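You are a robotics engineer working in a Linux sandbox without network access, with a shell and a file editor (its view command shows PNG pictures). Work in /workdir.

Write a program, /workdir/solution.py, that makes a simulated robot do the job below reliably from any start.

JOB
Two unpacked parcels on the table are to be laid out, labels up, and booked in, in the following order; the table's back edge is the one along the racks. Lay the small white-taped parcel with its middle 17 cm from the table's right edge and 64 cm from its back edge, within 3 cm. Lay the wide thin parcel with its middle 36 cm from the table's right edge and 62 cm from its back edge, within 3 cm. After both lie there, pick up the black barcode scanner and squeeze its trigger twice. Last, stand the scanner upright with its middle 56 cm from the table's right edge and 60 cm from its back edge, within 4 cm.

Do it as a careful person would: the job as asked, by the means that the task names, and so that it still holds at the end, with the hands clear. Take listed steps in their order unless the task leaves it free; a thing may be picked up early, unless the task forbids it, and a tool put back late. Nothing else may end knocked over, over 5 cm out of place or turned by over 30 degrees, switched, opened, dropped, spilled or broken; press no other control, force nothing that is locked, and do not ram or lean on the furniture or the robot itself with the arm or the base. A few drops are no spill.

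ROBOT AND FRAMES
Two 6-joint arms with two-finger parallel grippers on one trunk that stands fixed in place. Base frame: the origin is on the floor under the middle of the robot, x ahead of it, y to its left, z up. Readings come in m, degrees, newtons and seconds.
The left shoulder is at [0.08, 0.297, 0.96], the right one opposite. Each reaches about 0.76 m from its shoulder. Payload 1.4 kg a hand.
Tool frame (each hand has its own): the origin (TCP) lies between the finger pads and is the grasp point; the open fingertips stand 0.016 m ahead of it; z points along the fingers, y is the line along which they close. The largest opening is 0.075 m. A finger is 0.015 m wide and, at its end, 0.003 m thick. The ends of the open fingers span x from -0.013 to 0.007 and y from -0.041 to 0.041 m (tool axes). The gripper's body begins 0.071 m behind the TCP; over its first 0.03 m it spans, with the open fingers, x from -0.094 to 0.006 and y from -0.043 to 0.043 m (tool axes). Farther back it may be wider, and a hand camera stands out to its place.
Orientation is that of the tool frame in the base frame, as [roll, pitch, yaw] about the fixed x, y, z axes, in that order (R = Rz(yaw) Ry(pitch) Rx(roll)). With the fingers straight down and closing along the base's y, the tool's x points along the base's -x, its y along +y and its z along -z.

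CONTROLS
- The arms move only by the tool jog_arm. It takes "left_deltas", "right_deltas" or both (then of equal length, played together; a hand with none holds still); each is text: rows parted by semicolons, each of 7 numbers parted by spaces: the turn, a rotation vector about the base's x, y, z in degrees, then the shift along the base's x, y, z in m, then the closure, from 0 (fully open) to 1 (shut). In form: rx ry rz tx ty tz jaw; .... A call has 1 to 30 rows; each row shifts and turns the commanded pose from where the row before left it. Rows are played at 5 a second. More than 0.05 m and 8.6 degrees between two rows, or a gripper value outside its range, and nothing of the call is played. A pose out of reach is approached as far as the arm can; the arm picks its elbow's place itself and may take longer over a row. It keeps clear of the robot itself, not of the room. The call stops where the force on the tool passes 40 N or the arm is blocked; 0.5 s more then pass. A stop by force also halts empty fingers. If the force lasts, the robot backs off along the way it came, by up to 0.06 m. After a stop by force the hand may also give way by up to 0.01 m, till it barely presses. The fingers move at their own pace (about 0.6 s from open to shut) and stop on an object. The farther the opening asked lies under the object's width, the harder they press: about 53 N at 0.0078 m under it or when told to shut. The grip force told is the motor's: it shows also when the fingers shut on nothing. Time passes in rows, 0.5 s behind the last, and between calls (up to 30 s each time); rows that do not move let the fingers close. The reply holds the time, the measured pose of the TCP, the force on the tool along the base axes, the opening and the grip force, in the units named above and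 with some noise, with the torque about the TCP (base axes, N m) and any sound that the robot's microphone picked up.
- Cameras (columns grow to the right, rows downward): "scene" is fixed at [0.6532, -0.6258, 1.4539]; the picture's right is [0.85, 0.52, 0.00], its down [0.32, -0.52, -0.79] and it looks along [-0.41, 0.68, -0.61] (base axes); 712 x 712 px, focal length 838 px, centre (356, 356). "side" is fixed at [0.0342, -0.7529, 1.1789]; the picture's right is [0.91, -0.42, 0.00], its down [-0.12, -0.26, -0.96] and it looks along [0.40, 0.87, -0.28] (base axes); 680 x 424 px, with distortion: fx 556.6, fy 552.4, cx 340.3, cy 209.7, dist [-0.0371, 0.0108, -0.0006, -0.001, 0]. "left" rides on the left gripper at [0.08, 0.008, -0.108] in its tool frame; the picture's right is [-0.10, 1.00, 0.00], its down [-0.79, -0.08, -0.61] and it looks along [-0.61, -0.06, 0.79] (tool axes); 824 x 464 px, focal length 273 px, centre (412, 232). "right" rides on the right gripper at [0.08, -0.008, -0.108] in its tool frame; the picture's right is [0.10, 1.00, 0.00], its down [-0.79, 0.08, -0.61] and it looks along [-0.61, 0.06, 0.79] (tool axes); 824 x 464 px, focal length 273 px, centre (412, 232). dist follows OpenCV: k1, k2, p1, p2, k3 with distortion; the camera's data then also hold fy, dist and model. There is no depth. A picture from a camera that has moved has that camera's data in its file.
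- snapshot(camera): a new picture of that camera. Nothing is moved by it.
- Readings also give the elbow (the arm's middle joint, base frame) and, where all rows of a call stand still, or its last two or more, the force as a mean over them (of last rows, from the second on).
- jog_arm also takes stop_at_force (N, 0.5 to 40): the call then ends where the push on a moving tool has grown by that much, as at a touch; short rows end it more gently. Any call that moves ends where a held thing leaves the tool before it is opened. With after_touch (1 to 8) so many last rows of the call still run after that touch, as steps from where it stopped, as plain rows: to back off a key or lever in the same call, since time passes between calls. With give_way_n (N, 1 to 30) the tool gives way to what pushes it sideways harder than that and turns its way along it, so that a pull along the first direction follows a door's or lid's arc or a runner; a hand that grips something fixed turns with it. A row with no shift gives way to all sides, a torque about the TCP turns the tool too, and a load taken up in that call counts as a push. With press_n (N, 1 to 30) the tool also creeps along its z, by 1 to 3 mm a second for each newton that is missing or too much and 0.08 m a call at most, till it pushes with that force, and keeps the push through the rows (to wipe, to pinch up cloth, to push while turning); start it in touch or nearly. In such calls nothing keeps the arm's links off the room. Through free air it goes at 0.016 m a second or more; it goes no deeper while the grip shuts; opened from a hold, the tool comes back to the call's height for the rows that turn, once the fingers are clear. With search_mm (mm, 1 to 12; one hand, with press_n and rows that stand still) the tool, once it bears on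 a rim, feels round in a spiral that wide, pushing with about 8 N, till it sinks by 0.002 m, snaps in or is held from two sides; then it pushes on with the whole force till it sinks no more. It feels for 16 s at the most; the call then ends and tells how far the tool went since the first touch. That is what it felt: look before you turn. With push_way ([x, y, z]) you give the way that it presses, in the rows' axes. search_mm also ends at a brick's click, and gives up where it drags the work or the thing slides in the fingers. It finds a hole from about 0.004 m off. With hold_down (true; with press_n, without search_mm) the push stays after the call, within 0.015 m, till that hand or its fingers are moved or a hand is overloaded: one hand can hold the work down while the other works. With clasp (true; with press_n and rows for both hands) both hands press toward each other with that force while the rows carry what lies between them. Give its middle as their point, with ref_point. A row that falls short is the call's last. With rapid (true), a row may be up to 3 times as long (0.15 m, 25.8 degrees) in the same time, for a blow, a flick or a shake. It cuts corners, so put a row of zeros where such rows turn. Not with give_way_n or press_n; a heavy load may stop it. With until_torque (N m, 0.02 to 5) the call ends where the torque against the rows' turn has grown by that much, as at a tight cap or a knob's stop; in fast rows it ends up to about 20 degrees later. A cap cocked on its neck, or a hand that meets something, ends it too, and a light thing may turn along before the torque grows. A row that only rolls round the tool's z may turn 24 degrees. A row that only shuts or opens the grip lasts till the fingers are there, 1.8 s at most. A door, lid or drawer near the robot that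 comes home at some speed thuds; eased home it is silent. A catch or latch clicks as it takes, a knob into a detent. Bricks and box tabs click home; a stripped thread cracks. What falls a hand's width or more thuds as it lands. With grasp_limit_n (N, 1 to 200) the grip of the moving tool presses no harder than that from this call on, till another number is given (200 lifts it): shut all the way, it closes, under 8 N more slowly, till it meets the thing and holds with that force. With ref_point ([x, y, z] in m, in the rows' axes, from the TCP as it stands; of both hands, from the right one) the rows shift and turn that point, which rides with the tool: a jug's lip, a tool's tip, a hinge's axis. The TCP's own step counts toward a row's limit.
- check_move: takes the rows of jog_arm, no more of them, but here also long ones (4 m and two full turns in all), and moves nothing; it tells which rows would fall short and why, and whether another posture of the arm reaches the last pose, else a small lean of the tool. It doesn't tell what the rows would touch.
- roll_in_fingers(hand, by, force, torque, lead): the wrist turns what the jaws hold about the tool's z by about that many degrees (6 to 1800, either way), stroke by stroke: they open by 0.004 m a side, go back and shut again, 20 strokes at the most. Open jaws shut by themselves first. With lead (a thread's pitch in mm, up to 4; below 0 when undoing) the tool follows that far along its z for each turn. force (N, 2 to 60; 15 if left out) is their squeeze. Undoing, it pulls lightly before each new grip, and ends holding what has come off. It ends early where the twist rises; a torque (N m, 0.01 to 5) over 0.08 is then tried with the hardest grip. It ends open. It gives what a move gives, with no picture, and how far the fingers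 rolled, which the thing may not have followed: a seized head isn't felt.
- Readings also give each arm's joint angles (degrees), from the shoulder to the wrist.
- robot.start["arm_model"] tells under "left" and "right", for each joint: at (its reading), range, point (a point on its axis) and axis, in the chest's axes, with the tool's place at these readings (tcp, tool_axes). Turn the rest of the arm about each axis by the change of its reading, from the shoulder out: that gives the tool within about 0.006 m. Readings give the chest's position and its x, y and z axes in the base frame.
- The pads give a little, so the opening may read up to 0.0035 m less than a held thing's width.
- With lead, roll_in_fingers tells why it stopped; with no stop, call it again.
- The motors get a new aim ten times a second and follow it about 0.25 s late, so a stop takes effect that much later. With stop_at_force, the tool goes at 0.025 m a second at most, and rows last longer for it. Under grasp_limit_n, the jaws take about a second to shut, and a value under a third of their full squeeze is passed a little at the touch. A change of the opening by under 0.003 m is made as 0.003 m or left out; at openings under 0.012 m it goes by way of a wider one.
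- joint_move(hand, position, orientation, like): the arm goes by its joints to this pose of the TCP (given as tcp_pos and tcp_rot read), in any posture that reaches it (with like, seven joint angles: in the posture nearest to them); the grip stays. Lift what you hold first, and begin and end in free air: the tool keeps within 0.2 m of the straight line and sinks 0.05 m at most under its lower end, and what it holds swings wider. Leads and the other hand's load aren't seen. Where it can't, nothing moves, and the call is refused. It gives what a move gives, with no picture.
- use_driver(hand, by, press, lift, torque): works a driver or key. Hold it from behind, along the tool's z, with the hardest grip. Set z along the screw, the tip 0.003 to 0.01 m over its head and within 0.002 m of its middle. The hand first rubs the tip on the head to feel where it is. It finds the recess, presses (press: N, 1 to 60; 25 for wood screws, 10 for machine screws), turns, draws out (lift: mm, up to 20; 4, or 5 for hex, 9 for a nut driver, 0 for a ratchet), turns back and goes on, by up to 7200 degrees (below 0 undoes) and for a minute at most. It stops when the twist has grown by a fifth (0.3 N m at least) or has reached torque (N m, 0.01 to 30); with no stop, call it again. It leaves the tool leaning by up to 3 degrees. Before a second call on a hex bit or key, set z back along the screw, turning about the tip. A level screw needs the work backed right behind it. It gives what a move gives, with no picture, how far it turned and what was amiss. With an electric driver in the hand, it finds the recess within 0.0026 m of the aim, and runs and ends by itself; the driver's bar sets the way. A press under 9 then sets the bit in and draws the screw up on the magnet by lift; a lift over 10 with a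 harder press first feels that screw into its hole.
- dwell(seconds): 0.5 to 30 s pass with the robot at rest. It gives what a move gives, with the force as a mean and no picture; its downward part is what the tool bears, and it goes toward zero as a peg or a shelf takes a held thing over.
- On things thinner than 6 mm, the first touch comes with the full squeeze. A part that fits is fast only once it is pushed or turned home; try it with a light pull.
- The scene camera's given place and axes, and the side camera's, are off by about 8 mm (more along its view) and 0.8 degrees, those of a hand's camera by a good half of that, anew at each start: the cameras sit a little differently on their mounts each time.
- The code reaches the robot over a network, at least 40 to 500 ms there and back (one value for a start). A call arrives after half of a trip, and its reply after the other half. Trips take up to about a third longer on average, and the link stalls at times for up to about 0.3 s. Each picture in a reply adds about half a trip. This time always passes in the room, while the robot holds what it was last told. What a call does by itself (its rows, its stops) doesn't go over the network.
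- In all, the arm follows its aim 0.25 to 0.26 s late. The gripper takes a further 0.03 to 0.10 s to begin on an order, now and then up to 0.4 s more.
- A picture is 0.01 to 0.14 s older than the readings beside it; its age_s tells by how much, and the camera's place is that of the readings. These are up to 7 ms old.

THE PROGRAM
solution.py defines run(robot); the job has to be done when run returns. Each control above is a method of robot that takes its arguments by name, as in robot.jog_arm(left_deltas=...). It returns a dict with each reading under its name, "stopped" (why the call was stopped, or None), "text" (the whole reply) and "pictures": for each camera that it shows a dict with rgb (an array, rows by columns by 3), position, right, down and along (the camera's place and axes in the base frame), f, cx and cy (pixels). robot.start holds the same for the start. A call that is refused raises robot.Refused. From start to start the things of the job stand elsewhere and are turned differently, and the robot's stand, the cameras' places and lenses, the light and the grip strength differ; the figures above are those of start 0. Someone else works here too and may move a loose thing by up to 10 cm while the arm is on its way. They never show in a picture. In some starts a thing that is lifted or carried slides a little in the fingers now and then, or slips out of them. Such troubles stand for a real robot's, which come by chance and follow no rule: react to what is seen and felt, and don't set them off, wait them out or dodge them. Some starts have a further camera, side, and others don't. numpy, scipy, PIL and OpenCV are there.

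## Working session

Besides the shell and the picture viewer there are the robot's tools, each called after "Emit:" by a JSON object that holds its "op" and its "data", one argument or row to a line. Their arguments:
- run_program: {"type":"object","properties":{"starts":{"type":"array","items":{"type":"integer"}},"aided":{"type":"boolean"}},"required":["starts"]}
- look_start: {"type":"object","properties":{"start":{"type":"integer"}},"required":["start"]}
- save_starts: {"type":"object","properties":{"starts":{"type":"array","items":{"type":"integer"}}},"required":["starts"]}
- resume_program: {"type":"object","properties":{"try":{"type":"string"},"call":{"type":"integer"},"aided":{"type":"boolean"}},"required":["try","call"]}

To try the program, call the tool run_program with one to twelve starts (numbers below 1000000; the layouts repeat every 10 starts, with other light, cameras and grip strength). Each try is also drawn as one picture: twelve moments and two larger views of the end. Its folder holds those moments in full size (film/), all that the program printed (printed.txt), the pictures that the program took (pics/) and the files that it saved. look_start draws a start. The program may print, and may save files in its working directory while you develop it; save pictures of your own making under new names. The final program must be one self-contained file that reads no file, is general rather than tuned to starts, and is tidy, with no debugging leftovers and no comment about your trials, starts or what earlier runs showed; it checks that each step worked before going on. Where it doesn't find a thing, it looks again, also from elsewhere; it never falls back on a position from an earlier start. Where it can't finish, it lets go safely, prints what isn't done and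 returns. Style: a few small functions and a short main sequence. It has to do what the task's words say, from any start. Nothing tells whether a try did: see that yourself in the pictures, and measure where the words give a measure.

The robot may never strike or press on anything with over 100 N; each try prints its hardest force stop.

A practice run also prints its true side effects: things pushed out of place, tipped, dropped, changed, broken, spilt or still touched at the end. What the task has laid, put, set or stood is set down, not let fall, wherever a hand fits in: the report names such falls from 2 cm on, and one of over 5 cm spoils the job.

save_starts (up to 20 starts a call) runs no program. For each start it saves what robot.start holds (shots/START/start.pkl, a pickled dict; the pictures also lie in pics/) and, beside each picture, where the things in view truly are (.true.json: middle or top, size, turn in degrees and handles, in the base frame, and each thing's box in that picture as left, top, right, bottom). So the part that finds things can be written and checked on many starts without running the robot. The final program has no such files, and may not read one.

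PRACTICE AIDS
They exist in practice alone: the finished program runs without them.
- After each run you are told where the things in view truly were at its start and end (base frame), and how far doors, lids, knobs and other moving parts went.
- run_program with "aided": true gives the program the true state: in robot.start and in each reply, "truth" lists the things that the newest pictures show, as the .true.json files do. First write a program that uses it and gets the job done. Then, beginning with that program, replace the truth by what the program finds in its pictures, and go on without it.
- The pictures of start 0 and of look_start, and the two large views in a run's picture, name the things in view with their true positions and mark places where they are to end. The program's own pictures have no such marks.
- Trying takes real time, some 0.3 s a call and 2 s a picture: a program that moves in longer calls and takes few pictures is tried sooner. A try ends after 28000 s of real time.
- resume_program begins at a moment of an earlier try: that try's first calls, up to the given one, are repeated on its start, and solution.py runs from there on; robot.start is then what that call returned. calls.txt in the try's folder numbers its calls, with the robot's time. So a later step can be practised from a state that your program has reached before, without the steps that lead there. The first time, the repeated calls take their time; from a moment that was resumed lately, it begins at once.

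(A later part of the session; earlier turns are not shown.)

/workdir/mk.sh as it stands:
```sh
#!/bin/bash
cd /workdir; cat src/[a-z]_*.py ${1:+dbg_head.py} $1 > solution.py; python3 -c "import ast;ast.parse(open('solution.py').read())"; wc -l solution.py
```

```bash
cd /workdir && ./mk.sh && wc -l solution.py && awk 'length>120' solution.py | wc -l && cat solution.py
```

```text
1081 solution.py
1081 solution.py
0
"""Slide two parcels to their places, squeeze the scanner's trigger twice and stand the scanner up.

The parcels are too wide for the jaws, so a fingertip presses on them and slides them. The left
hand lifts the scanner by its head and the right hand pinches trigger and handle together.
Things and the hands' own pose errors are measured by fitting outlines to the pictures.
"""
import itertools

import cv2
import numpy as np
from scipy.ndimage import map_coordinates
from scipy.spatial import KDTree
from scipy.spatial.transform import Rotation

AHEAD, LEFT, UP = np.eye(3)
TABLE_HEIGHT = 0.75


class Trouble(Exception):
    """A step that cannot be finished."""


# ---------------------------------------------------------------- geometry

def turn(vector):
    return cv2.Rodrigues(np.array(vector, float))[0]


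def turn_vector(matrix):
    return Rotation.from_matrix(matrix).as_rotvec()


def heading(vector):
    return np.arctan2(vector[1], vector[0])


def length(vector):
    return np.linalg.norm(vector)


def frame(position=(0, 0, 0), axes=np.eye(3)):
    pose = np.eye(4)
    pose[:3, :3], pose[:3, 3] = axes, position
    return pose


def inverse(pose):
    return np.linalg.inv(pose)


def apply(pose, points):
    return np.asarray(points) @ pose[:3, :3].T + pose[:3, 3]


def moved(pose, shift, spin=(0, 0, 0)):
    """The pose shifted, and turned about its own origin, both in the base's axes."""
    return frame(pose[:3, 3] + shift, turn(spin) @ pose[:3, :3])


def between(start, goal):
    """The shift and the rotation vector that lead from one pose to another."""
    return goal[:3, 3] - start[:3, 3], turn_vector(goal[:3, :3] @ start[:3, :3].T)


def backed(pose, distance):
    return pose @ frame(-distance * UP)


def upright(pose):
    """The pose of a thing that has been put straight down on the table from there."""
    return frame([*pose[:2, 3], TABLE_HEIGHT], turn(UP * heading(pose[:3, 0])))


def tool_pose(position, azimuth, tilt, roll=0):
    """Fingers leaning from straight down by tilt toward azimuth (all angles in degrees)."""
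    azimuth, tilt, roll = np.radians([azimuth, tilt, roll])
    return frame(position, turn(UP * azimuth) @ turn(LEFT * (np.pi - tilt)) @ turn(UP * roll))


def box(low, high):
    return np.array(list(itertools.product(*zip(low, high))), float)


def filled(corners, steps=4):
    """Points along all the lines between a convex part's corners."""
    first, second = np.triu_indices(len(corners), 1)
    share = np.linspace(0, 1, steps + 1)[:, None, None]
    return (corners[first] * share + corners[second] * (1 - share)).reshape(-1, 3)


def eased(steps):
    count = int(1.5 * steps) + 1
    return (1 - np.cos(np.pi * np.arange(1, count + 1) / count)) / 2


# ---------------------------------------------------------------- the things

TABLE_HALF = np.array([0.4075, 0.632, 0.0])
ROUNDED_EDGE = 0.004  # the table reaches this much farther to the right than its flat top
# Weights on the logarithms of red, green and blue that make a thing stand out by about 1.
COLOURS = BROWN, BLACK, CLOTH, BLUISH = (2, -1, -1), (-0.7, -0.3, 0), (-1.3, 0.7, 2.7), (0.4, -5, 5.8)


class Thing:
    """A rigid thing of convex parts, with labels of another colour; its origin is the middle of its underside."""

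    def __init__(self, name, colour, parts, labels=(), spacing=0.004):
        self.name, self.colour, self.parts, self.labels, self.spacing = name, colour, parts, labels, spacing
        corners = np.concatenate(parts)
        self.middle = (corners.min(0) + corners.max(0)) / 2
        self.radius = np.linalg.norm(corners - self.middle, axis=1).max()
        self.points = np.concatenate([filled(box(part.min(0), part.max(0)), 7) for part in parts])
        self.pose = None

    @property
    def place(self):
        return apply(self.pose, self.middle)

    def labels_facing(self, pose, eye):
        eye = apply(inverse(pose), eye)
        return [label for label in self.labels if (eye - label.mean(0)) @ (label.mean(0) - self.middle) > 0]

    def distance(self, points):
        """How far the nearest of the points is from the boxes round the parts."""
        local = apply(inverse(self.pose), points)
        beyond = np.array([np.maximum(part.min(0) - local, local - part.max(0)) for part in self.parts])
        return (np.linalg.norm(np.maximum(beyond, 0), axis=2) + np.minimum(beyond.max(2), 0)).min()


def make_table():
    return Thing("table", CLOTH, [filled(box(-TABLE_HALF, TABLE_HALF)[::2], 40)], spacing=0.008)


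def make_parcel(name, size, label, white_tape=0):
    (x, y, z), (u, v), w = np.array(size) / [2, 2, 1], np.array(label) / 2, white_tape / 2
    tapes = [box([-x, -w, z], [x, w, z]), box([-x, -w, 0], [-x, w, z]), box([x, -w, 0], [x, w, z])] if w else []
    return Thing(name, BROWN, [box([-x, -y, 0], [x, y, z])], [box([-u, -v, z], [u, v, z])] + tapes)


def make_scanner():
    """Foot, handle and rounded head; x points the way the trigger faces."""
    ring = np.linspace(0, 2 * np.pi, 16, endpoint=False)
    handle = [(x + long * np.cos(a), wide * np.sin(a), z) for a in ring
              for x, z, long, wide in ((-0.010, 0.003, 0.0188, 0.0175), (0.0053, 0.145, 0.0174, 0.0153))]
    corners = ((0.050, 0.183, 0), (0.004, 0.1685, 0.0146), (-0.0025, 0.160, 0.008), (0.050, 0.152, 0))
    head = [(x + reach * np.cos(a), side * (0.0255 + 0.007 * np.sin(b)), z + reach * np.sin(a))
            for k, (x, z, radius) in enumerate(corners) for a in (k + np.linspace(0, 1, 4)) * np.pi / 2
            for b in np.linspace(0, np.pi / 2, 3) for reach in [radius + 0.007 * np.cos(b)] for side in (-1, 1)]
    foot = box([-0.057, -0.0275, 0], [0.0455, 0.0275, 0.003])
    return Thing("scanner", BLACK, [foot, np.array(handle), np.array(head)])


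# ---------------------------------------------------------------- the arms

OPENING = 0.075
ON_HEAD = 0.058, 0.072  # the opening while the fingers hold the scanner's head
LINKS = np.array([[0, 0, 0], [0.02, 0, 0], [0, 0, 0.264], [0.245, 0, 0.06], [0.074, 0, 0], [0, 0, 0]])
AXES = np.array([UP, LEFT, LEFT, LEFT, UP, AHEAD])
TOOL = frame([0.1663, 0, -0.044], turn(LEFT * np.pi / 2))
LIMITS = np.radians([[-140, -88, -65, -88, -85, -118], [140, 118, 85, 88, 85, 118]])
STIFFNESS = np.array([80, 80, 80, 10, 10, 10])  # N m per radian
SLACK = np.radians([0.2, 0.55, 0.42, 0.38, 0.24, 0.28])  # how far friction keeps each joint from its aim
LINK_SHAPES = (box([-0.04, -0.05, -0.05], [0.04, 0.05, 0.31]), box([-0.04, -0.045, 0], [0.28, 0.045, 0.1]),
               box([-0.035, -0.045, -0.035], [0.105, 0.045, 0.09]))
HAND_SHAPES = (box([-0.095, -0.047, -0.08], [0.008, 0.047, -0.056]),
               box([-0.075, -0.031, -0.2], [-0.013, 0.031, -0.08]),
               box([0.066, -0.018, -0.138], [0.103, 0.018, -0.102]))
FINGER = np.array([[0.007, 0, 0.016], [-0.002, 0, 0.016], [0.007, 0.003, 0.016], [0.007, 0, -0.058],
                   [0.007, 0.035, -0.042], [0.007, 0.035, -0.058], [-0.094, 0, -0.044], [-0.094, 0.033, -0.05]])
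FINGERTIP = np.array([[0.005, 0, 0.016], [0.005, 0.0027, 0.016], [-0.0025, 0, 0.016], [-0.0025, 0.0027, 0.016],
                      [0.007, 0, -0.012], [0.007, 0.0056, -0.012], [-0.027, 0, -0.012]])


def both_sides(shape, opening):
    return [(shape + LEFT * opening / 2) * [1, side, 1] for side in (-1, 1)]


def chain(base, q):
    """The frames of the six links, and last the tool's."""
    frames = [frame(base)]
    for link, axis, angle in zip(LINKS, AXES, q):
        frames.append(frames[-1] @ frame(link, turn(axis * angle)))
    return frames[1:] + [frames[-1] @ TOOL]


def joint_angles(base, pose):
    """The joint angles for a tool pose, and by how much the elbow could still stretch (m)."""
    wrist = pose @ inverse(TOOL)
    x, y, z = wrist[:3, 3] - base
    swing = np.arctan2(y, x)
    m = turn(-UP * swing) @ wrist[:3, :3]
    pitch = np.arctan2(-m[2, 0], m[0, 0])
    out, up = np.hypot(x, y) - LINKS[1, 0] - LINKS[4, 0] * np.cos(pitch), z + LINKS[4, 0] * np.sin(pitch)
    upper, fore = length(LINKS[2]), length(LINKS[3])
    bend = np.arccos(np.clip((out ** 2 + up ** 2 - upper ** 2 - fore ** 2) / (2 * upper * fore), -1, 1))
    shoulder = np.arctan2(out, up) - np.arctan2(fore * np.sin(bend), upper + fore * np.cos(bend))
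    elbow = bend - np.arctan2(LINKS[3, 0], LINKS[3, 2])
    yaw, roll = np.arcsin(np.clip(m[1, 0], -1, 1)), np.arctan2(-m[1, 2], m[1, 1])
    return np.array([swing, shoulder, elbow, pitch - shoulder - elbow, yaw, roll]), upper + fore - np.hypot(out, up)


class Arm:
    """One arm. Joint angles are those that the motors read; poses are those of the real fingers.

    The two differ by the flaws (offsets of the six joints and of the base), which are learnt from
    the pictures, and by a small remaining error in the tool's frame.
    """

    def __init__(self, robot, side):
        self.robot, self.side, self.sign = robot, side, 1 if side == "left" else -1
        self.base = np.array([0.06, 0.3 * self.sign, 0.96])
        self.flaws, self.doubt = np.zeros(9), np.diag([0.044] * 6 + [0.01] * 3) ** 2
        self.way, self.spring, self.jaw = np.zeros(6), np.zeros(6), 0.0
        self.held, self.other, self.model, self.error = None, None, np.eye(4), np.eye(4)
        self.read(robot.start)
        self.mount = inverse(self.pose) @ camera_pose(robot.start["pictures"][side])

    def read(self, reply):
        """Take in the readings, and notice when the scanner is no longer between the fingers."""
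        axes = Rotation.from_euler("xyz", reply[self.side + "_tcp_rot"], degrees=True).as_matrix()
        self.q, _ = joint_angles(self.base, frame(reply[self.side + "_tcp_pos"], axes))
        self.opening = reply[self.side + "_opening"]
        self.update(self.links(self.q)[-1], self.error)
        if self.held and self.opening < ON_HEAD[0]:
            self.held.pose, self.held = upright(self.held.pose), None
            raise Trouble("the scanner has slipped out of the fingers")

    def update(self, model, error):
        if self.held:
            self.held.pose = model @ error @ inverse(self.pose) @ self.held.pose
        self.model, self.error = model, error

    @property
    def pose(self):
        return self.model @ self.error

    @pose.setter
    def pose(self, pose):
        self.update(self.model, inverse(self.model) @ pose)

    @property
    def parked(self):
        return self.q[0] * self.sign > np.radians(55) and self.q[1] < np.radians(10)

    def links(self, q):
        return chain(self.base + self.flaws[6:], q + self.flaws[:6])

    def slopes(self, q):
        """How the tool shifts and turns with each joint."""
        *links, tool = self.links(q)
        axes = np.array([link[:3, :3] @ axis for link, axis in zip(links, AXES)])
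        return np.c_[np.cross(axes, tool[:3, 3] - np.array(links)[:, :3, 3]), axes].T

    def learn(self):
        """Put the likely share of the hand's present error down to the flaws (a Kalman step)."""
        slopes, doubt = np.c_[self.slopes(self.q), np.eye(6, 3)], self.doubt + np.diag([0.0035] * 6 + [0] * 3) ** 2
        gain = doubt @ slopes.T @ inverse(slopes @ doubt @ slopes.T + np.diag([0.003] * 3 + [0.012] * 3) ** 2)
        self.flaws += gain @ np.concatenate(between(self.model, self.pose))
        self.doubt, model = doubt - gain @ slopes @ doubt, self.links(self.q)[-1]
        self.update(model, inverse(model) @ self.pose)

    def solve(self, pose):
        """Joint angles for a pose, and the degrees they keep from their limits (below 0: out of reach)."""
        q, stretch = joint_angles(self.base + self.flaws[6:], pose @ inverse(self.error))
        q -= self.flaws[:6]
        return q, np.degrees(min(7 * (stretch - 0.002), (q - LIMITS[0]).min(), (LIMITS[1] - q).min()))

    def margin(self, *poses):
        return min(self.solve(pose)[1] for pose in poses)

    def parts(self, q, opening):
        """The corners of the arm's convex parts, in the base frame."""
        frames = self.links(q)
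        return ([apply(link, shape) for link, shape in zip(frames[1:], LINK_SHAPES)]
                + [apply(frames[-1] @ self.error, shape) for shape in (*HAND_SHAPES, *both_sides(FINGER, opening))])

    def points(self, q):
        """Points all over the arm and what it holds."""
        points = [filled(part, 7) for part in self.parts(q, self.opening)]
        if self.held:
            points.append(apply(self.links(q)[-1] @ inverse(self.model) @ self.held.pose, self.held.points))
        return np.concatenate(points)

    def follow(self, path, forces=None):
        """Play joint angles, one set a row, allowing for the joints' friction and for a push on the work."""
        last, rows, before = chain(self.base, self.q + self.way * SLACK + self.spring)[-1], [], self.q
        for k, q in enumerate(path):
            moving = np.abs(q - before) > np.radians(0.12)
            self.way, before = np.where(moving, np.sign(q - before), self.way), np.where(moving, q, before)
            self.spring = np.zeros(6) if forces is None else forces[k] @ self.slopes(q)[:3] / STIFFNESS
            aim = chain(self.base, q + self.way * SLACK + self.spring)[-1]
            shift, spin = between(last, aim)
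            count = int(max(length(shift) / 0.045, length(spin) / 0.14)) + 1
            rows += [np.r_[np.degrees(spin) / count, shift / count, self.jaw]] * count
            last = aim
        return self.play(rows)

    def play(self, rows, **options):
        """Send rows to the robot; gives whether all of them were played."""
        for first in range(0, len(rows), 30):
            text = "; ".join(" ".join(f"{value:.5f}" for value in row) for row in rows[first:first + 30])
            reply = self.robot.jog_arm(**{self.side + "_deltas": text}, **options)
            if reply["stopped"]:
                self.way, self.spring = np.zeros(6), np.zeros(6)
            for arm in (self, self.other):
                arm.read(reply)
            if reply["stopped"] or "out of reach" in reply["text"]:
                return False
        return True

    def line(self, goal, step):
        """Joint angles along a straight line that begins and ends gently."""
        shift, spin = between(self.pose, goal)
        path = [self.solve(moved(self.pose, share * shift, share * spin))
                for share in eased(max(length(shift), 0.25 * length(spin)) / step)]
        if min(margin for _, margin in path) < -3:
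            raise Trouble(f"the {self.side} arm cannot reach far enough")
        return [q for q, _ in path]

    def move(self, goal, step=0.02, within=0.003):
        """Go straight to a pose and make up for what the soft joints leave over."""
        for _ in range(4):
            self.follow(self.line(goal, step))
            shift, spin = between(self.pose, goal)
            if max(length(shift), 0.1 * length(spin)) < within:
                return
            if length(shift) > 0.025:
                raise Trouble(f"the {self.side} hand is held up on its way")
< truncated lines 333-748 >
...arm cannot reach far enough")
        needed = min(0.04, *(self.room(arm, q) - 0.004 for q in (arm.q, end)))
        for lift, fold in itertools.product(np.radians(range(0, 51, 10)), (0, 0.6, 1)):
            share = eased((np.abs(end - arm.q) @ [0.5, 0.5, 0.4, 0.3, 0.3, 0.15] + lift) / 0.06 + 1)[:, None]
            path = arm.q + share * (end - arm.q) - lift * np.sqrt(4 * share * (1 - share)) * [0, 1, -fold, 0, 0, 0]
            path = np.clip(path, *LIMITS)
            if all(self.room(arm, q) > needed for q in path):
                arm.follow(path)
                arm.move(goal, within=0.005)
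                return
        raise Trouble(f"the {arm.side} arm finds no free way")

    def park(self, arm):
        self.travel(arm, tool_pose([0.17, 0.55 * arm.sign, 1.02], 66 * arm.sign, 10))

    def take(self, arm, opening=None):
        """Make this the working arm, with the other one out of the way."""
        if not arm.other.parked:
            self.park(arm.other)
        if opening is not None and abs(arm.opening - opening) > 0.003:
            arm.grip(opening)
        self.busy = arm


# ---------------------------------------------------------------- sliding things

TIP = np.array([0.001, 0, 0.016])
FRICTION = 0.55  # of things on the table


def next_leg(bench, thing, goal):
    """The shift that starts the thing on the shortest way of two straight legs that rubs against nothing."""
    start, body = thing.place * [1, 1, 0], apply(thing.pose, thing.points)
    way = goal * [1, 1, 0] - start

    def gap(shift):
        return min(other.distance(body + shift) for other in bench.things if other is not thing)

    def free(first, last):
        return all(gap(first + share * (last - first)) > needed for share in np.linspace(0, 1, 9))

    needed, steps = min(0.02, gap(0) - 0.002, gap(way) - 0.002), np.arange(-0.24, 0.25, 0.02)
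    if gap(way) < 0:
        raise Trouble(f"something stands where the {thing.name} is to go")
    corners = [way] + [np.array([x, y, 0]) for x in steps for y in steps if np.hypot(x, y) > 0.015]
    for corner in sorted(corners, key=lambda corner: length(corner) + 1.01 * length(way - corner)):
        x, y, _ = apply(inverse(bench.table.pose), start + corner) + TABLE_HALF
        if 0.07 < x < 0.33 and y > 0.1 and free(0, corner) and free(corner, way):
            return corner
    raise Trouble(f"there is no free way for the {thing.name}")


def bearing_points(parcel, way):
    """Points on the parcel's top, from behind its middle to as far ahead as is safe against tipping it over."""
    half = parcel.parts[0].max(0)
    foremost = half - FRICTION * half[2] - 0.028
    return apply(parcel.pose, half[2] * UP + way @ parcel.pose[:3, :3] * np.linspace([-0.022] * 3, foremost, 3))


def strokes(bench, arms, points, shift, tilts, rolls):
    """The ways in which shut fingertips might bear on one of the points, best the first, and draw it along."""
    for arm, point, tilt, roll, aside in itertools.product(arms, points, tilts, rolls, (0, -20, 20, -40, 40)):
        pose = tool_pose(point, np.degrees(heading(point + shift / 2 - arm.base)) + aside, tilt, roll) @ frame(-TIP)
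        cost = 0.25 * tilt + 0.05 * abs(aside) + 0.03 * abs(roll) + 50 * length(point - points[0])
        stages = pose, moved(pose, shift), hover(pose), hover(moved(pose, shift))
        yield 3 * (arm is bench.busy) - cost, [(arm, each) for each in stages]


def hover(pose):
    return backed(moved(pose, 0.03 * UP), 0.05)


def draw(arm, pose, shift, push):
    """Press down at a pose, move along the table with the friction allowed for, ease off and lift."""
    touch = arm.line(moved(pose, -0.004 * UP), 0.004)
    slopes, way = arm.slopes(arm.q)[:3], shift / length(shift)
    give = length(slopes @ ((0.65 * way - UP) @ slopes / STIFFNESS))
    push = min(push, 0.082 / give)  # an arm that lags farther behind its aim counts as blocked
    down, along = -push * UP, FRICTION * (push + 1.5) * way
    shares = np.r_[np.zeros(len(touch)), 0.04, 0.1, 0.2, 0.35, 0.5, 0.7, 0.85, 1]
    if arm.follow(touch + touch[-1:] * 8, shares[:, None] * down):
        path = arm.line(moved(arm.pose, shift), 0.02)
        if arm.follow([arm.q] * 3 + path, [down + along * min(k / 3, 1) for k in range(1, len(path) + 4)]):
            arm.follow([arm.q] * 8, [share * down + share ** 2 * along for share in np.linspace(1, 0, 9)[1:]])
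    arm.move(moved(arm.pose, 0.025 * UP), within=0.01)


def slide(bench, parcel, goal):
    """Slide a parcel to the goal stroke by stroke, looking before and after each."""
    slack = 0.005
    for _ in range(12):
        if length((goal - parcel.place)[:2]) < 0.013:
            return
        before, leg = parcel.place, next_leg(bench, parcel, goal)
        way = leg / length(leg)
        shift = way * min(1.03 * length(leg) + slack, 0.16)
        choices = strokes(bench, bench.arms, bearing_points(parcel, way), shift, (22, 30, 38), (0, -45, 45, -90, 90))
        arm, pose = bench.choose(choices, ignore=[parcel])
        if arm is None:
            raise Trouble(f"no hand can get at the {parcel.name}")
        hold = inverse(parcel.pose) @ pose
        bench.take(arm, opening=0)
        bench.travel(arm, hover(pose))
        if bench.approach(arm, parcel, hold, [0.018, 0.01]):
            draw(arm, parcel.pose @ hold, shift, 8)
            arm.move(hover(moved(pose, shift)), within=0.01)
            parcel.pose = moved(parcel.pose, 0.95 * shift)
            bench.sight(parcel, arm)
            slack = slack + 0.008 if length(parcel.place - before) < 0.3 * length(shift) else 0.005
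    raise Trouble(f"the {parcel.name} does not come to its place")


# ---------------------------------------------------------------- the scanner

HEEL, TRIGGER = np.array([-0.046, 0, 0.003]), np.array([0.013, 0, 0.121])
SQUEEZED = 0.043, 0.063  # the opening on handle and trigger: wider than the bare handle, narrower than the head
LIFT = 0.06


def head_grasp(tilt):
    """A hand's pose on the head, in the scanner's frame: from behind, or from in front if the tilt is below 0."""
    return tool_pose([0.02, 0, 0.17], 180 * (tilt < 0), abs(tilt))


def stances(bench, hold, goal):
    """The ways in which the left hand, holding the scanner like this, might bring it upright over the goal."""
    for yaw in np.radians(range(0, 360, 10)):
        pose = frame(goal + 0.03 * UP, turn(UP * yaw)) @ frame(-bench.scanner.middle * [1, 1, 0]) @ hold
        yield 0.1 * bench.left.margin(pose), [(bench.left, each) for each in (pose, backed(pose, 0.05))]


def grasps(bench, goal):
    """The ways in which the left hand might take the head so that it can also put the scanner down."""
    for tilt in (-54, -46, -38, -30, 30, 38, 46, 54):
        pose = bench.scanner.pose @ head_grasp(tilt)
        _, last = max(stances(bench, head_grasp(tilt), goal), key=lambda choice: choice[0])
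        first = [(bench.left, each) for each in (pose, backed(pose, 0.09), moved(pose, LIFT * UP))]
        yield -0.1 * abs(abs(tilt) - 40), first + last


def pinches(bench, pose, rolls):
    """The ways in which the right hand, upside down, might take trigger and handle between its fingers."""
    side = np.sign(pose[:3, 1] @ LEFT)
    for tilt, roll in itertools.product((74, 80, 86), rolls):
        hand = pose @ tool_pose(TRIGGER + 0.004 * side * LEFT, 90 * side, tilt, roll)
        yield -0.2 * np.hypot(tilt - 80, roll - 180), [(bench.right, hand), (bench.right, backed(hand, 0.09))]


def meetings(bench, hold, goal):
    """The ways in which the left hand might hold the scanner out to the right one, low over the table."""
    facing = turn(UP * np.pi * (hold[0, 2] < 0))
    options = (-0.14, -0.11, -0.08), (-0.04, -0.01), range(6, 39, 8), (8, 16), (0, 10, 20)
    for x, y, yaw, lean, pitch in itertools.product(*options):
        axes = Rotation.from_euler("yxz", [-pitch, -lean, yaw], degrees=True).as_matrix() @ facing
        pose = frame(goal + [x, y, LIFT + TRIGGER[2]], axes) @ frame(-TRIGGER)
        for merit, stages in pinches(bench, pose, [180]):
            yield merit + 20 * x - 0.1 * np.hypot(lean, pitch), [(bench.left, pose @ hold), *stages]


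def swing_round(bench):
    """Draw the scanner's heel sideways, which swings it round for the hand."""
    arm, scanner = bench.left, bench.scanner
    bench.take(arm, opening=0)
    heel, side = apply(scanner.pose, HEEL), scanner.pose[:3, 1]
    shift = 0.08 * side * np.sign(side @ (arm.base - heel))
    if apply(inverse(bench.table.pose), heel + shift)[0] + TABLE_HALF[0] < 0.06:
        shift = -shift
    choices = strokes(bench, [arm], [heel + 0.02 * UP], shift, (30, 38, 46), (-90, -70, 70, 90))
    _, pose = bench.choose(choices, least=0.007)
    if pose is None:
        raise Trouble("no hand can get at the scanner")
    hold = inverse(scanner.pose) @ pose
    bench.travel(arm, backed(pose, 0.16))
    if bench.approach(arm, scanner, hold, [0.08, 0.03, 0]):
        draw(arm, moved(scanner.pose @ hold, -0.02 * UP), shift, 5)
        arm.move(backed(arm.pose, 0.11), within=0.01)
        scanner.pose = moved(scanner.pose, 0.7 * shift)
        bench.sight(scanner, arm)


def pick_up(bench, goal):
    """Take the scanner by the head with the left hand and lift it off the table."""
    arm, scanner = bench.left, bench.scanner
    for _ in range(8):
        _, pose = bench.choose(grasps(bench, goal), ignore=[scanner])
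        if pose is None:
            swing_round(bench)
            continue
        hold = inverse(scanner.pose) @ pose
        bench.take(arm, OPENING)
        bench.travel(arm, backed(pose, 0.09))
        if bench.approach(arm, scanner, hold, [0.045, 0]):
            arm.grip(0, rows=8, grasp_limit_n=200)
            if ON_HEAD[0] < arm.opening < ON_HEAD[1]:
                arm.held = scanner
                arm.move(moved(arm.pose, LIFT * UP), 0.012, 0.005)
                return
            let_go(arm)
    raise Trouble("the scanner cannot be picked up")


def let_go(arm):
    arm.held = None
    arm.grip(OPENING, rows=6)
    arm.move(backed(arm.pose, 0.09), 0.012, 0.01)


def squeeze(bench, goal):
    """Hold the scanner out and let the right hand pinch trigger and handle until that has been done twice."""
    left, right, scanner = bench.left, bench.right, bench.scanner
    bench.look(left)
    _, pose = bench.choose(meetings(bench, inverse(scanner.pose) @ left.pose, goal), ignore=[scanner])
    if pose is None:
        raise Trouble("the hands cannot meet at the scanner")
    bench.travel(left, pose)
    right.grip(OPENING)
    for _ in range(4):
        bench.look(left)
        _, pose = bench.choose(pinches(bench, scanner.pose, (172, 180, 188)), ignore=[scanner])
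        if pose is None:
            raise Trouble("the right hand cannot reach the trigger")
        bench.travel(right, backed(pose, 0.09))
        if bench.approach(right, scanner, inverse(scanner.pose) @ pose, [0.045, 0]):
            while bench.squeezes < 2 and pinch(right):
                bench.squeezes += 1
            right.move(backed(right.pose, 0.09), 0.015, 0.01)
        if bench.squeezes == 2:
            bench.park(right)
            return
    raise Trouble("the trigger cannot be squeezed")


def pinch(arm):
    """Shut and open the fingers once; gives whether they stopped on handle and trigger, with the trigger in."""
    try:
        arm.grip(0.03, rows=7, grasp_limit_n=22)
        width = arm.opening
    finally:
        arm.grip(OPENING)
    hit = SQUEEZED[0] < width < SQUEEZED[1]
    print("Squeezed the trigger." if hit else "Missed the trigger.")
    return hit


def stand(bench, goal):
    """Carry the scanner over the goal and set it down there."""
    arm, scanner = bench.left, bench.scanner
    for _ in range(2):
        bench.look(arm)
        _, pose = bench.choose(stances(bench, inverse(scanner.pose) @ arm.pose, goal))
        if pose is None:
            raise Trouble("the left hand cannot stand the scanner on its place")
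        bench.travel(arm, pose)
    set_down(arm)


def set_down(arm):
    """Lower what the hand holds, upright, until the table bears it, and let go."""
    pose = upright(arm.held.pose) @ inverse(arm.held.pose) @ arm.pose
    arm.move(moved(pose, 0.01 * UP), 0.01)
    touch = arm.line(moved(pose, -0.004 * UP), 0.004)
    arm.follow(touch + touch[-1:] * 4, np.r_[np.zeros(len(touch)), 1, 2, 3, 3][:, None] * -UP)
    let_go(arm)


# ---------------------------------------------------------------- the job

SMALL_PLACE, WIDE_PLACE, SCANNER_PLACE = (0.17, 0.64), (0.36, 0.62), (0.56, 0.60)
ATTEMPTS = 5


def is_at(bench, thing, place, within=0.018):
    return thing.pose is not None and length((bench.spot(*place) - thing.place)[:2]) < within


def open_steps(bench):
    done = {"lay the small parcel": is_at(bench, bench.small, SMALL_PLACE),
            "lay the wide parcel": is_at(bench, bench.wide, WIDE_PLACE),
            "squeeze the trigger twice": bench.squeezes == 2,
            "stand the scanner on its place": is_at(bench, bench.scanner, SCANNER_PLACE, 0.028)}
    return [step for step in done if not done[step]]


def prepare(bench):
    for arm in bench.arms:
        arm.move(moved(arm.pose, UP * (1.02 - arm.pose[2, 3])), within=0.01)
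        bench.park(arm)
        bench.calibrate(arm)


def work(bench):
    """Do the open steps in their order."""
    parcels = (bench.small, SMALL_PLACE), (bench.wide, WIDE_PLACE)
    for parcel, place in parcels:
        if not is_at(bench, parcel, place):
            slide(bench, parcel, bench.spot(*place))
    if open_steps(bench) and all(is_at(bench, *each) for each in parcels):
        goal = bench.spot(*SCANNER_PLACE)
        pick_up(bench, goal)
        if bench.squeezes < 2:
            squeeze(bench, goal)
        stand(bench, goal)


def withdraw(bench):
    """Set down what is held and get the hands away from the things."""
    for arm in (bench.right, bench.left):
        if arm.held:
            attempt(stand, bench, bench.spot(*SCANNER_PLACE))
        if arm.held:
            set_down(arm)
        if bench.room(arm, arm.q) < 0.02:
            arm.move(backed(arm.pose, 0.05), within=0.01)
        bench.park(arm)


def attempt(step, bench, *arguments):
    """Run a step; gives whether it went through, and says why if it did not."""
    try:
        step(bench, *arguments)
    except (Trouble, bench.robot.Refused) as trouble:
        print("Trouble:", trouble)
        return False
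    return True


def run(robot):
    bench = Bench(robot)
    attempt(prepare, bench)
    in_view = attempt(Bench.survey, bench)
    for _ in range(ATTEMPTS):
        if in_view and open_steps(bench):
            if not attempt(work, bench):
                attempt(withdraw, bench)
            in_view = attempt(Bench.survey, bench)
    attempt(withdraw, bench)
    missing = open_steps(bench) + ([] if in_view else ["check the result"])
    print("Not done: " + ", ".join(missing) if missing else "The job is done.")
```

```bash
cd /workdir && sed -n 330,560p solution.py
```

```text
    def grip(self, opening, rows=5, **options):
        self.jaw = 1 - opening / OPENING
        self.play([np.r_[np.zeros(6), self.jaw]] * rows, **options)


# ---------------------------------------------------------------- seeing

WORK_AREA = np.array([(x, y, TABLE_HEIGHT) for x in np.arange(0.38, 0.62, 0.01) for y in np.arange(-0.34, 0.5, 0.01)])
ROUGH, FINE = (0.02, 0.014, 0.009, 0.006), (0.012, 0.009, 0.006, 0.004, 0.003)  # how far edges are sought, in turn


def camera_pose(picture):
    axes = np.c_[picture["right"], picture["down"], picture["along"]]
    return frame(picture["position"], turn(turn_vector(axes)))


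class Pinhole:
    def __init__(self, pose, focal, size, centre):
        self.pose, self.focal, self.size, self.centre = pose, focal, np.array(size), np.array(centre)

    @property
    def matrix(self):
        return np.c_[[self.focal, 0, 0], [0, self.focal, 0], [*self.centre, 1]] @ self.pose[:3, :3].T

    def pixels(self, local):
        return self.centre + self.focal * local[..., :2] / np.maximum(local[..., 2:], 0.005)

    def cover(self, parts, pose=np.eye(4), rim=0):
        """The pixels that convex parts take up, with a rim."""
        mask, relative = np.zeros(self.size[::-1], np.uint8), inverse(self.pose) @ pose
        for part in parts:
            local = apply(relative, part)
            if (local[:, 2] > 0.02).sum() > 2:
                hull = cv2.convexHull(np.int32(self.pixels(local[local[:, 2] > 0.02]).round()))
                cv2.fillConvexPoly(mask, hull, 1)
        return cv2.dilate(mask, np.ones((2 * rim + 1, 2 * rim + 1), np.uint8)) > 0

    def toward(self, point, radius, grain):
        """A camera in the same place that looks straight at a point, with pixels of a given size there."""
        ray, half = point - self.pose[:3, 3], int(radius / grain)
        axes = Rotation.align_vectors([ray], [UP])[0].as_matrix()
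        return Pinhole(frame(self.pose[:3, 3], axes), length(ray) / grain, [2 * half + 1] * 2, [half] * 2)


class FixedCamera:
    """The scene camera; like an arm, it is a carrier with a pose that can be corrected."""

    def __init__(self, picture):
        self.side, self.pose, self.mount = "scene", camera_pose(picture), np.eye(4)


class View(Pinhole):
    """A picture, what carries its camera, and where the arms hide the scene."""

    def __init__(self, picture, carrier, arms=()):
        self.carrier, self.focal = carrier, picture["f"]
        self.centre = np.array([picture["cx"], picture["cy"]]) - 0.5
        self.logs = np.log(cv2.GaussianBlur(np.float32(picture["rgb"]), (0, 0), 0.8) + 10)
        self.size = np.array(self.logs.shape[1::-1])
        self.arms = self.cover([filled(part) for arm in arms for part in arm.parts(arm.q, arm.opening)], rim=4)
        self.shade = {colour: self.standout(colour) for colour in COLOURS}

    @property
    def pose(self):
        return self.carrier.pose @ self.carrier.mount

    def sample(self, image, pixels):
        return map_coordinates(image, np.moveaxis(pixels, -1, 0)[::-1], order=1, cval=np.nan)

    def at(self, image, points):
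        return self.sample(image, self.pixels(apply(inverse(self.pose), points)))

    def standout(self, colour):
        """How much more each pixel has of a colour than the table's cloth; not a number where the arms are."""
        shade = np.where(self.arms, np.nan, self.logs @ np.float32(colour))
        return shade - np.nanpercentile(np.r_[self.at(shade, WORK_AREA), np.nanmedian(shade)], 40)

    def mask(self, thing, hiding):
        """Two layers: where the picture has the thing's colour, and where nothing known is in the way."""
        share = np.clip((self.shade[thing.colour] - 0.45) / 0.4, 0, 1)
        for other in hiding:
            if other is not thing:
                share[self.cover(other.parts, other.pose)] = np.nan
        return np.float32(np.dstack([np.nan_to_num(share), np.isfinite(share)]))

    def match(self, mask, thing, poses, shifts, grain):
        """For each pose and shift: how much of the silhouette and of a rim round it is coloured, and is in sight."""
        middle, sums = apply(poses[0], thing.middle), np.zeros((len(poses), 4, len(shifts)))
        if apply(inverse(self.pose), middle)[2] < 0.3 * length(middle - self.pose[:3, 3]):
            return sums
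        radius = 1.1 * thing.radius + 0.015
        wide, close = self.toward(middle, radius + length(shifts[0]), grain), self.toward(middle, radius, grain)
        warped = cv2.warpPerspective(mask, wide.matrix @ inverse(self.matrix), wide.size)
        layers = cv2.split(cv2.GaussianBlur(warped, (0, 0), 0.7))
        corners = wide.pixels(apply(inverse(wide.pose), middle + shifts)) - close.centre
        bare = layers[0].sum() * grain ** 2 < 0.0005
        for k, pose in enumerate(poses[:1] if bare else poses):
            inside = close.cover(thing.parts, pose) & ~close.cover(thing.labels_facing(pose, self.pose[:3, 3]), pose)
            rim = close.cover(thing.parts, pose, rim=round(0.013 / grain)) & ~inside
            sums[k:] = [self.sample(cv2.matchTemplate(layer, np.float32(area / area.sum()), cv2.TM_CCORR), corners)
                        for area in (inside, rim) for layer in layers]
        return np.nan_to_num(sums)

    def align(self, seen, true):
        """Turn the camera on the spot so that what it saw at the one point lies at the other."""
        eye = self.pose[:3, 3]
        spin = Rotation.align_vectors([true - eye], [seen - eye])[0].as_rotvec()
        self.carrier.pose = moved(self.pose, 0, spin) @ inverse(self.carrier.mount)

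    def cloth_edge(self, lines, inward):
        """For each line: how clearly the table's top ends there."""
        gaps = np.array([0.004, 0.01, 0.02])[:, None, None, None] * inward
        inner, outer = self.at(self.shade[CLOTH], lines + gaps), self.at(self.shade[CLOTH], lines - gaps)
        bluish = self.at(self.shade[BLUISH], lines + gaps)
        on_top = np.clip(bluish / 0.5 + 1.3, 0, 1) * np.clip(inner / 0.4 + 1.5, 0, 1)
        return np.nan_to_num(on_top * np.clip((inner - outer) / 0.4, -1, 1)).mean((0, 2))

    def outline(self, thing):
        """Points on the outlines of a thing's parts (camera frame), outward normals and part numbers."""
        points, normals, numbers = [np.zeros((0, 3))], [np.zeros((0, 2))], []
        for number, part in enumerate(thing.parts):
            local = apply(inverse(self.pose) @ thing.pose, part)
            local = local[local[:, 2] > 0.02]
            if len(local) < 3:
                continue
            hull = local[cv2.convexHull(np.float32(self.pixels(local)), returnPoints=False)[:, 0]]
            edges = np.roll(hull, -1, 0) - hull
            across = (np.roll(self.pixels(hull), -1, 0) - self.pixels(hull))[:, ::-1] * [1, -1]
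            ends = np.cumsum(np.linalg.norm(edges, axis=1))
            along = np.arange(0, ends[-1], thing.spacing)
            k = np.searchsorted(ends, along, side="right")
            points.append(hull[k] + edges[k] * (1 - (ends[k] - along) / np.linalg.norm(edges[k], axis=1))[:, None])
            normals.append(across[k] / (np.linalg.norm(across[k], axis=1, keepdims=True) + 1e-9))
            numbers += [number] * len(k)
        return np.concatenate(points), np.concatenate(normals), np.array(numbers)

    def edges(self, thing, hiding, reach):
        """Look across the free stretches of the thing's outline for its edges.

        Gives the outline's points, the directions looked in, how far off each edge is (m),
        how exactly that can be told (m) and how clear the edge is (0 to 1).
        """
        points, normals, numbers = self.outline(thing)
        pixels, shade = self.pixels(points), self.shade[thing.colour]
        labels = self.cover(thing.labels_facing(thing.pose, self.pose[:3, 3]), thing.pose, 1)
        keep = np.isfinite(self.sample(shade, pixels)) & (self.sample(np.float32(labels), pixels) < 0.5)
        for other in hiding:
            for number, part in enumerate(other.parts):
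                covered = self.sample(np.float32(self.cover([part], other.pose, 2)), pixels) > 0
                keep &= ~covered | ((numbers == number) & (other is thing))
        points, normals, pixels, depth = points[keep], normals[keep], pixels[keep], points[keep, 2]
        offsets = (reach * self.focal * (1 / depth + 0.7) + 1)[:, None] * np.linspace(-1, 1, 33)
        inside, outside = (self.sample(shade, pixels[:, None] + (offsets + side)[..., None] * normals[:, None])
                           for side in (-1.5, 1.5))
        drop = np.nan_to_num(inside - outside)
        best = np.argmax(drop * (1 - 0.5 * np.linspace(-1, 1, 33) ** 2), axis=1)[:, None]
        peak = np.take_along_axis(drop, best, 1)
        near = np.abs(offsets - np.take_along_axis(offsets, best, 1)) < 2.5
        weights = np.maximum(drop - 0.6 * peak, 0) * near + 1e-9
        miss = (weights * offsets).sum(1) / weights.sum(1) * depth / self.focal
        pull = np.c_[normals, -(normals * points[:, :2]).sum(1) / depth]
        return (apply(self.pose, points), pull @ self.pose[:3, :3].T, miss,
                np.hypot(0.0006, 0.7 * depth / self.focal), np.clip(3 * peak[:, 0] - 0.3, 0, 1))


def locate(views, thing, spots, turns, reach, hiding, grain=0.004):
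    """Match the thing's silhouette, turned by each of the angles, within reach of each of the poses.

    Gives the best score (1 is perfect) and that pose.
    """
    steps = np.arange(-reach, reach + grain / 2, grain)
    shifts, best = np.array([(x, y, 0) for x in steps for y in steps]), (0, spots[0])
    masks = [view.mask(thing, hiding) for view in views]
    for spot in spots:
        middle = spot @ frame(thing.middle)
        poses = [moved(middle, 0, UP * np.radians(angle)) @ frame(-thing.middle) for angle in turns]
        sums = sum(view.match(mask, thing, poses, shifts, grain) for view, mask in zip(views, masks))
        scores = sums[:, 0] / (sums[:, 1] + 0.2) - sums[:, 2] / (sums[:, 3] + 0.1)
        k, j = np.unravel_index(scores.argmax(), scores.shape)
        if scores[k, j] > best[0]:
            best = scores[k, j], moved(poses[k], shifts[j])
    return best


def search(views, thing, spots, hiding):
    """Locate a thing round the spots in any turn, first roughly and then finely."""
    _, rough = locate(views, thing, spots, range(0, 180 if thing.labels else 360, 15), 0.049, hiding, 0.007)
    turns = range(-12, 13, 4) if thing.labels else range(0, 360, 6)
    return locate(views, thing, [rough], turns, 0.018, hiding, 0.003)


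def locate_table(views):
    """Find the table's front and right edges; gives the weaker one's score and the table's pose."""
    best = -np.inf, 0, None
    for angle in np.radians(range(-6, 7, 2)):
        ahead, left, _ = turn(UP * angle).T
        places, scores = [], []
        for inward, along, offsets, span in ((ahead, left, np.arange(0.15, 0.5, 0.004), np.linspace(-0.3, 0.6, 50)),
                                             (left, ahead, np.arange(-0.7, -0.2, 0.004), np.linspace(0.4, 0.8, 25))):
            lines = offsets[:, None, None] * inward + span[:, None] * along + TABLE_HEIGHT * UP
            found = sum(view.cloth_edge(lines, inward) for view in views)
            places.append(offsets[found.argmax()])
            scores.append(found.max())
        if sum(scores) > best[0]:
            corner = frame(axes=turn(UP * angle)) @ frame([*places, TABLE_HEIGHT])
            best = sum(scores), min(scores), corner @ frame(TABLE_HALF)
    return best[1:]


def leeway(shift, degrees, level=False):
    """How far a body may be from its assumed pose; a level one stays flat on the table."""
    return np.repeat([shift, np.radians(degrees)], 3) * ([1, 1, 0, 0, 0, 1] if level else 1)


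def fit(views, things, hiding, free, reaches=FINE):
    """Move the free bodies, things and cameras alike, until the things' outlines lie on the pictures' edges.

    Gives for each thing the share of its visible outline that found an edge.
    """
    scale, total = np.concatenate(list(free.values())), np.zeros(6 * len(free))
    for reach in reaches:
        found = [(view, thing, *view.edges(thing, hiding, reach)) for view in views for thing in things]
        slopes = np.concatenate([
            np.hstack([((thing in (body, getattr(body, "held", None))) - (body is view.carrier))
                       * np.c_[pull, np.cross(points - body.pose[:3, 3], pull)] for body in free])
            for view, thing, points, pull, *_ in found]) * scale
        miss, spread, clear = (np.concatenate([each[k] for each in found]) for k in (4, 5, 6))
        step = np.zeros(len(total))
        for width in (0.7, 0.4, 0.25, 0.15):
            weights = 0.2 * clear / spread ** 2 / (1 + ((miss - slopes @ step) / (spread + width * reach)) ** 2) ** 2
            weighted = slopes.T * weights
```

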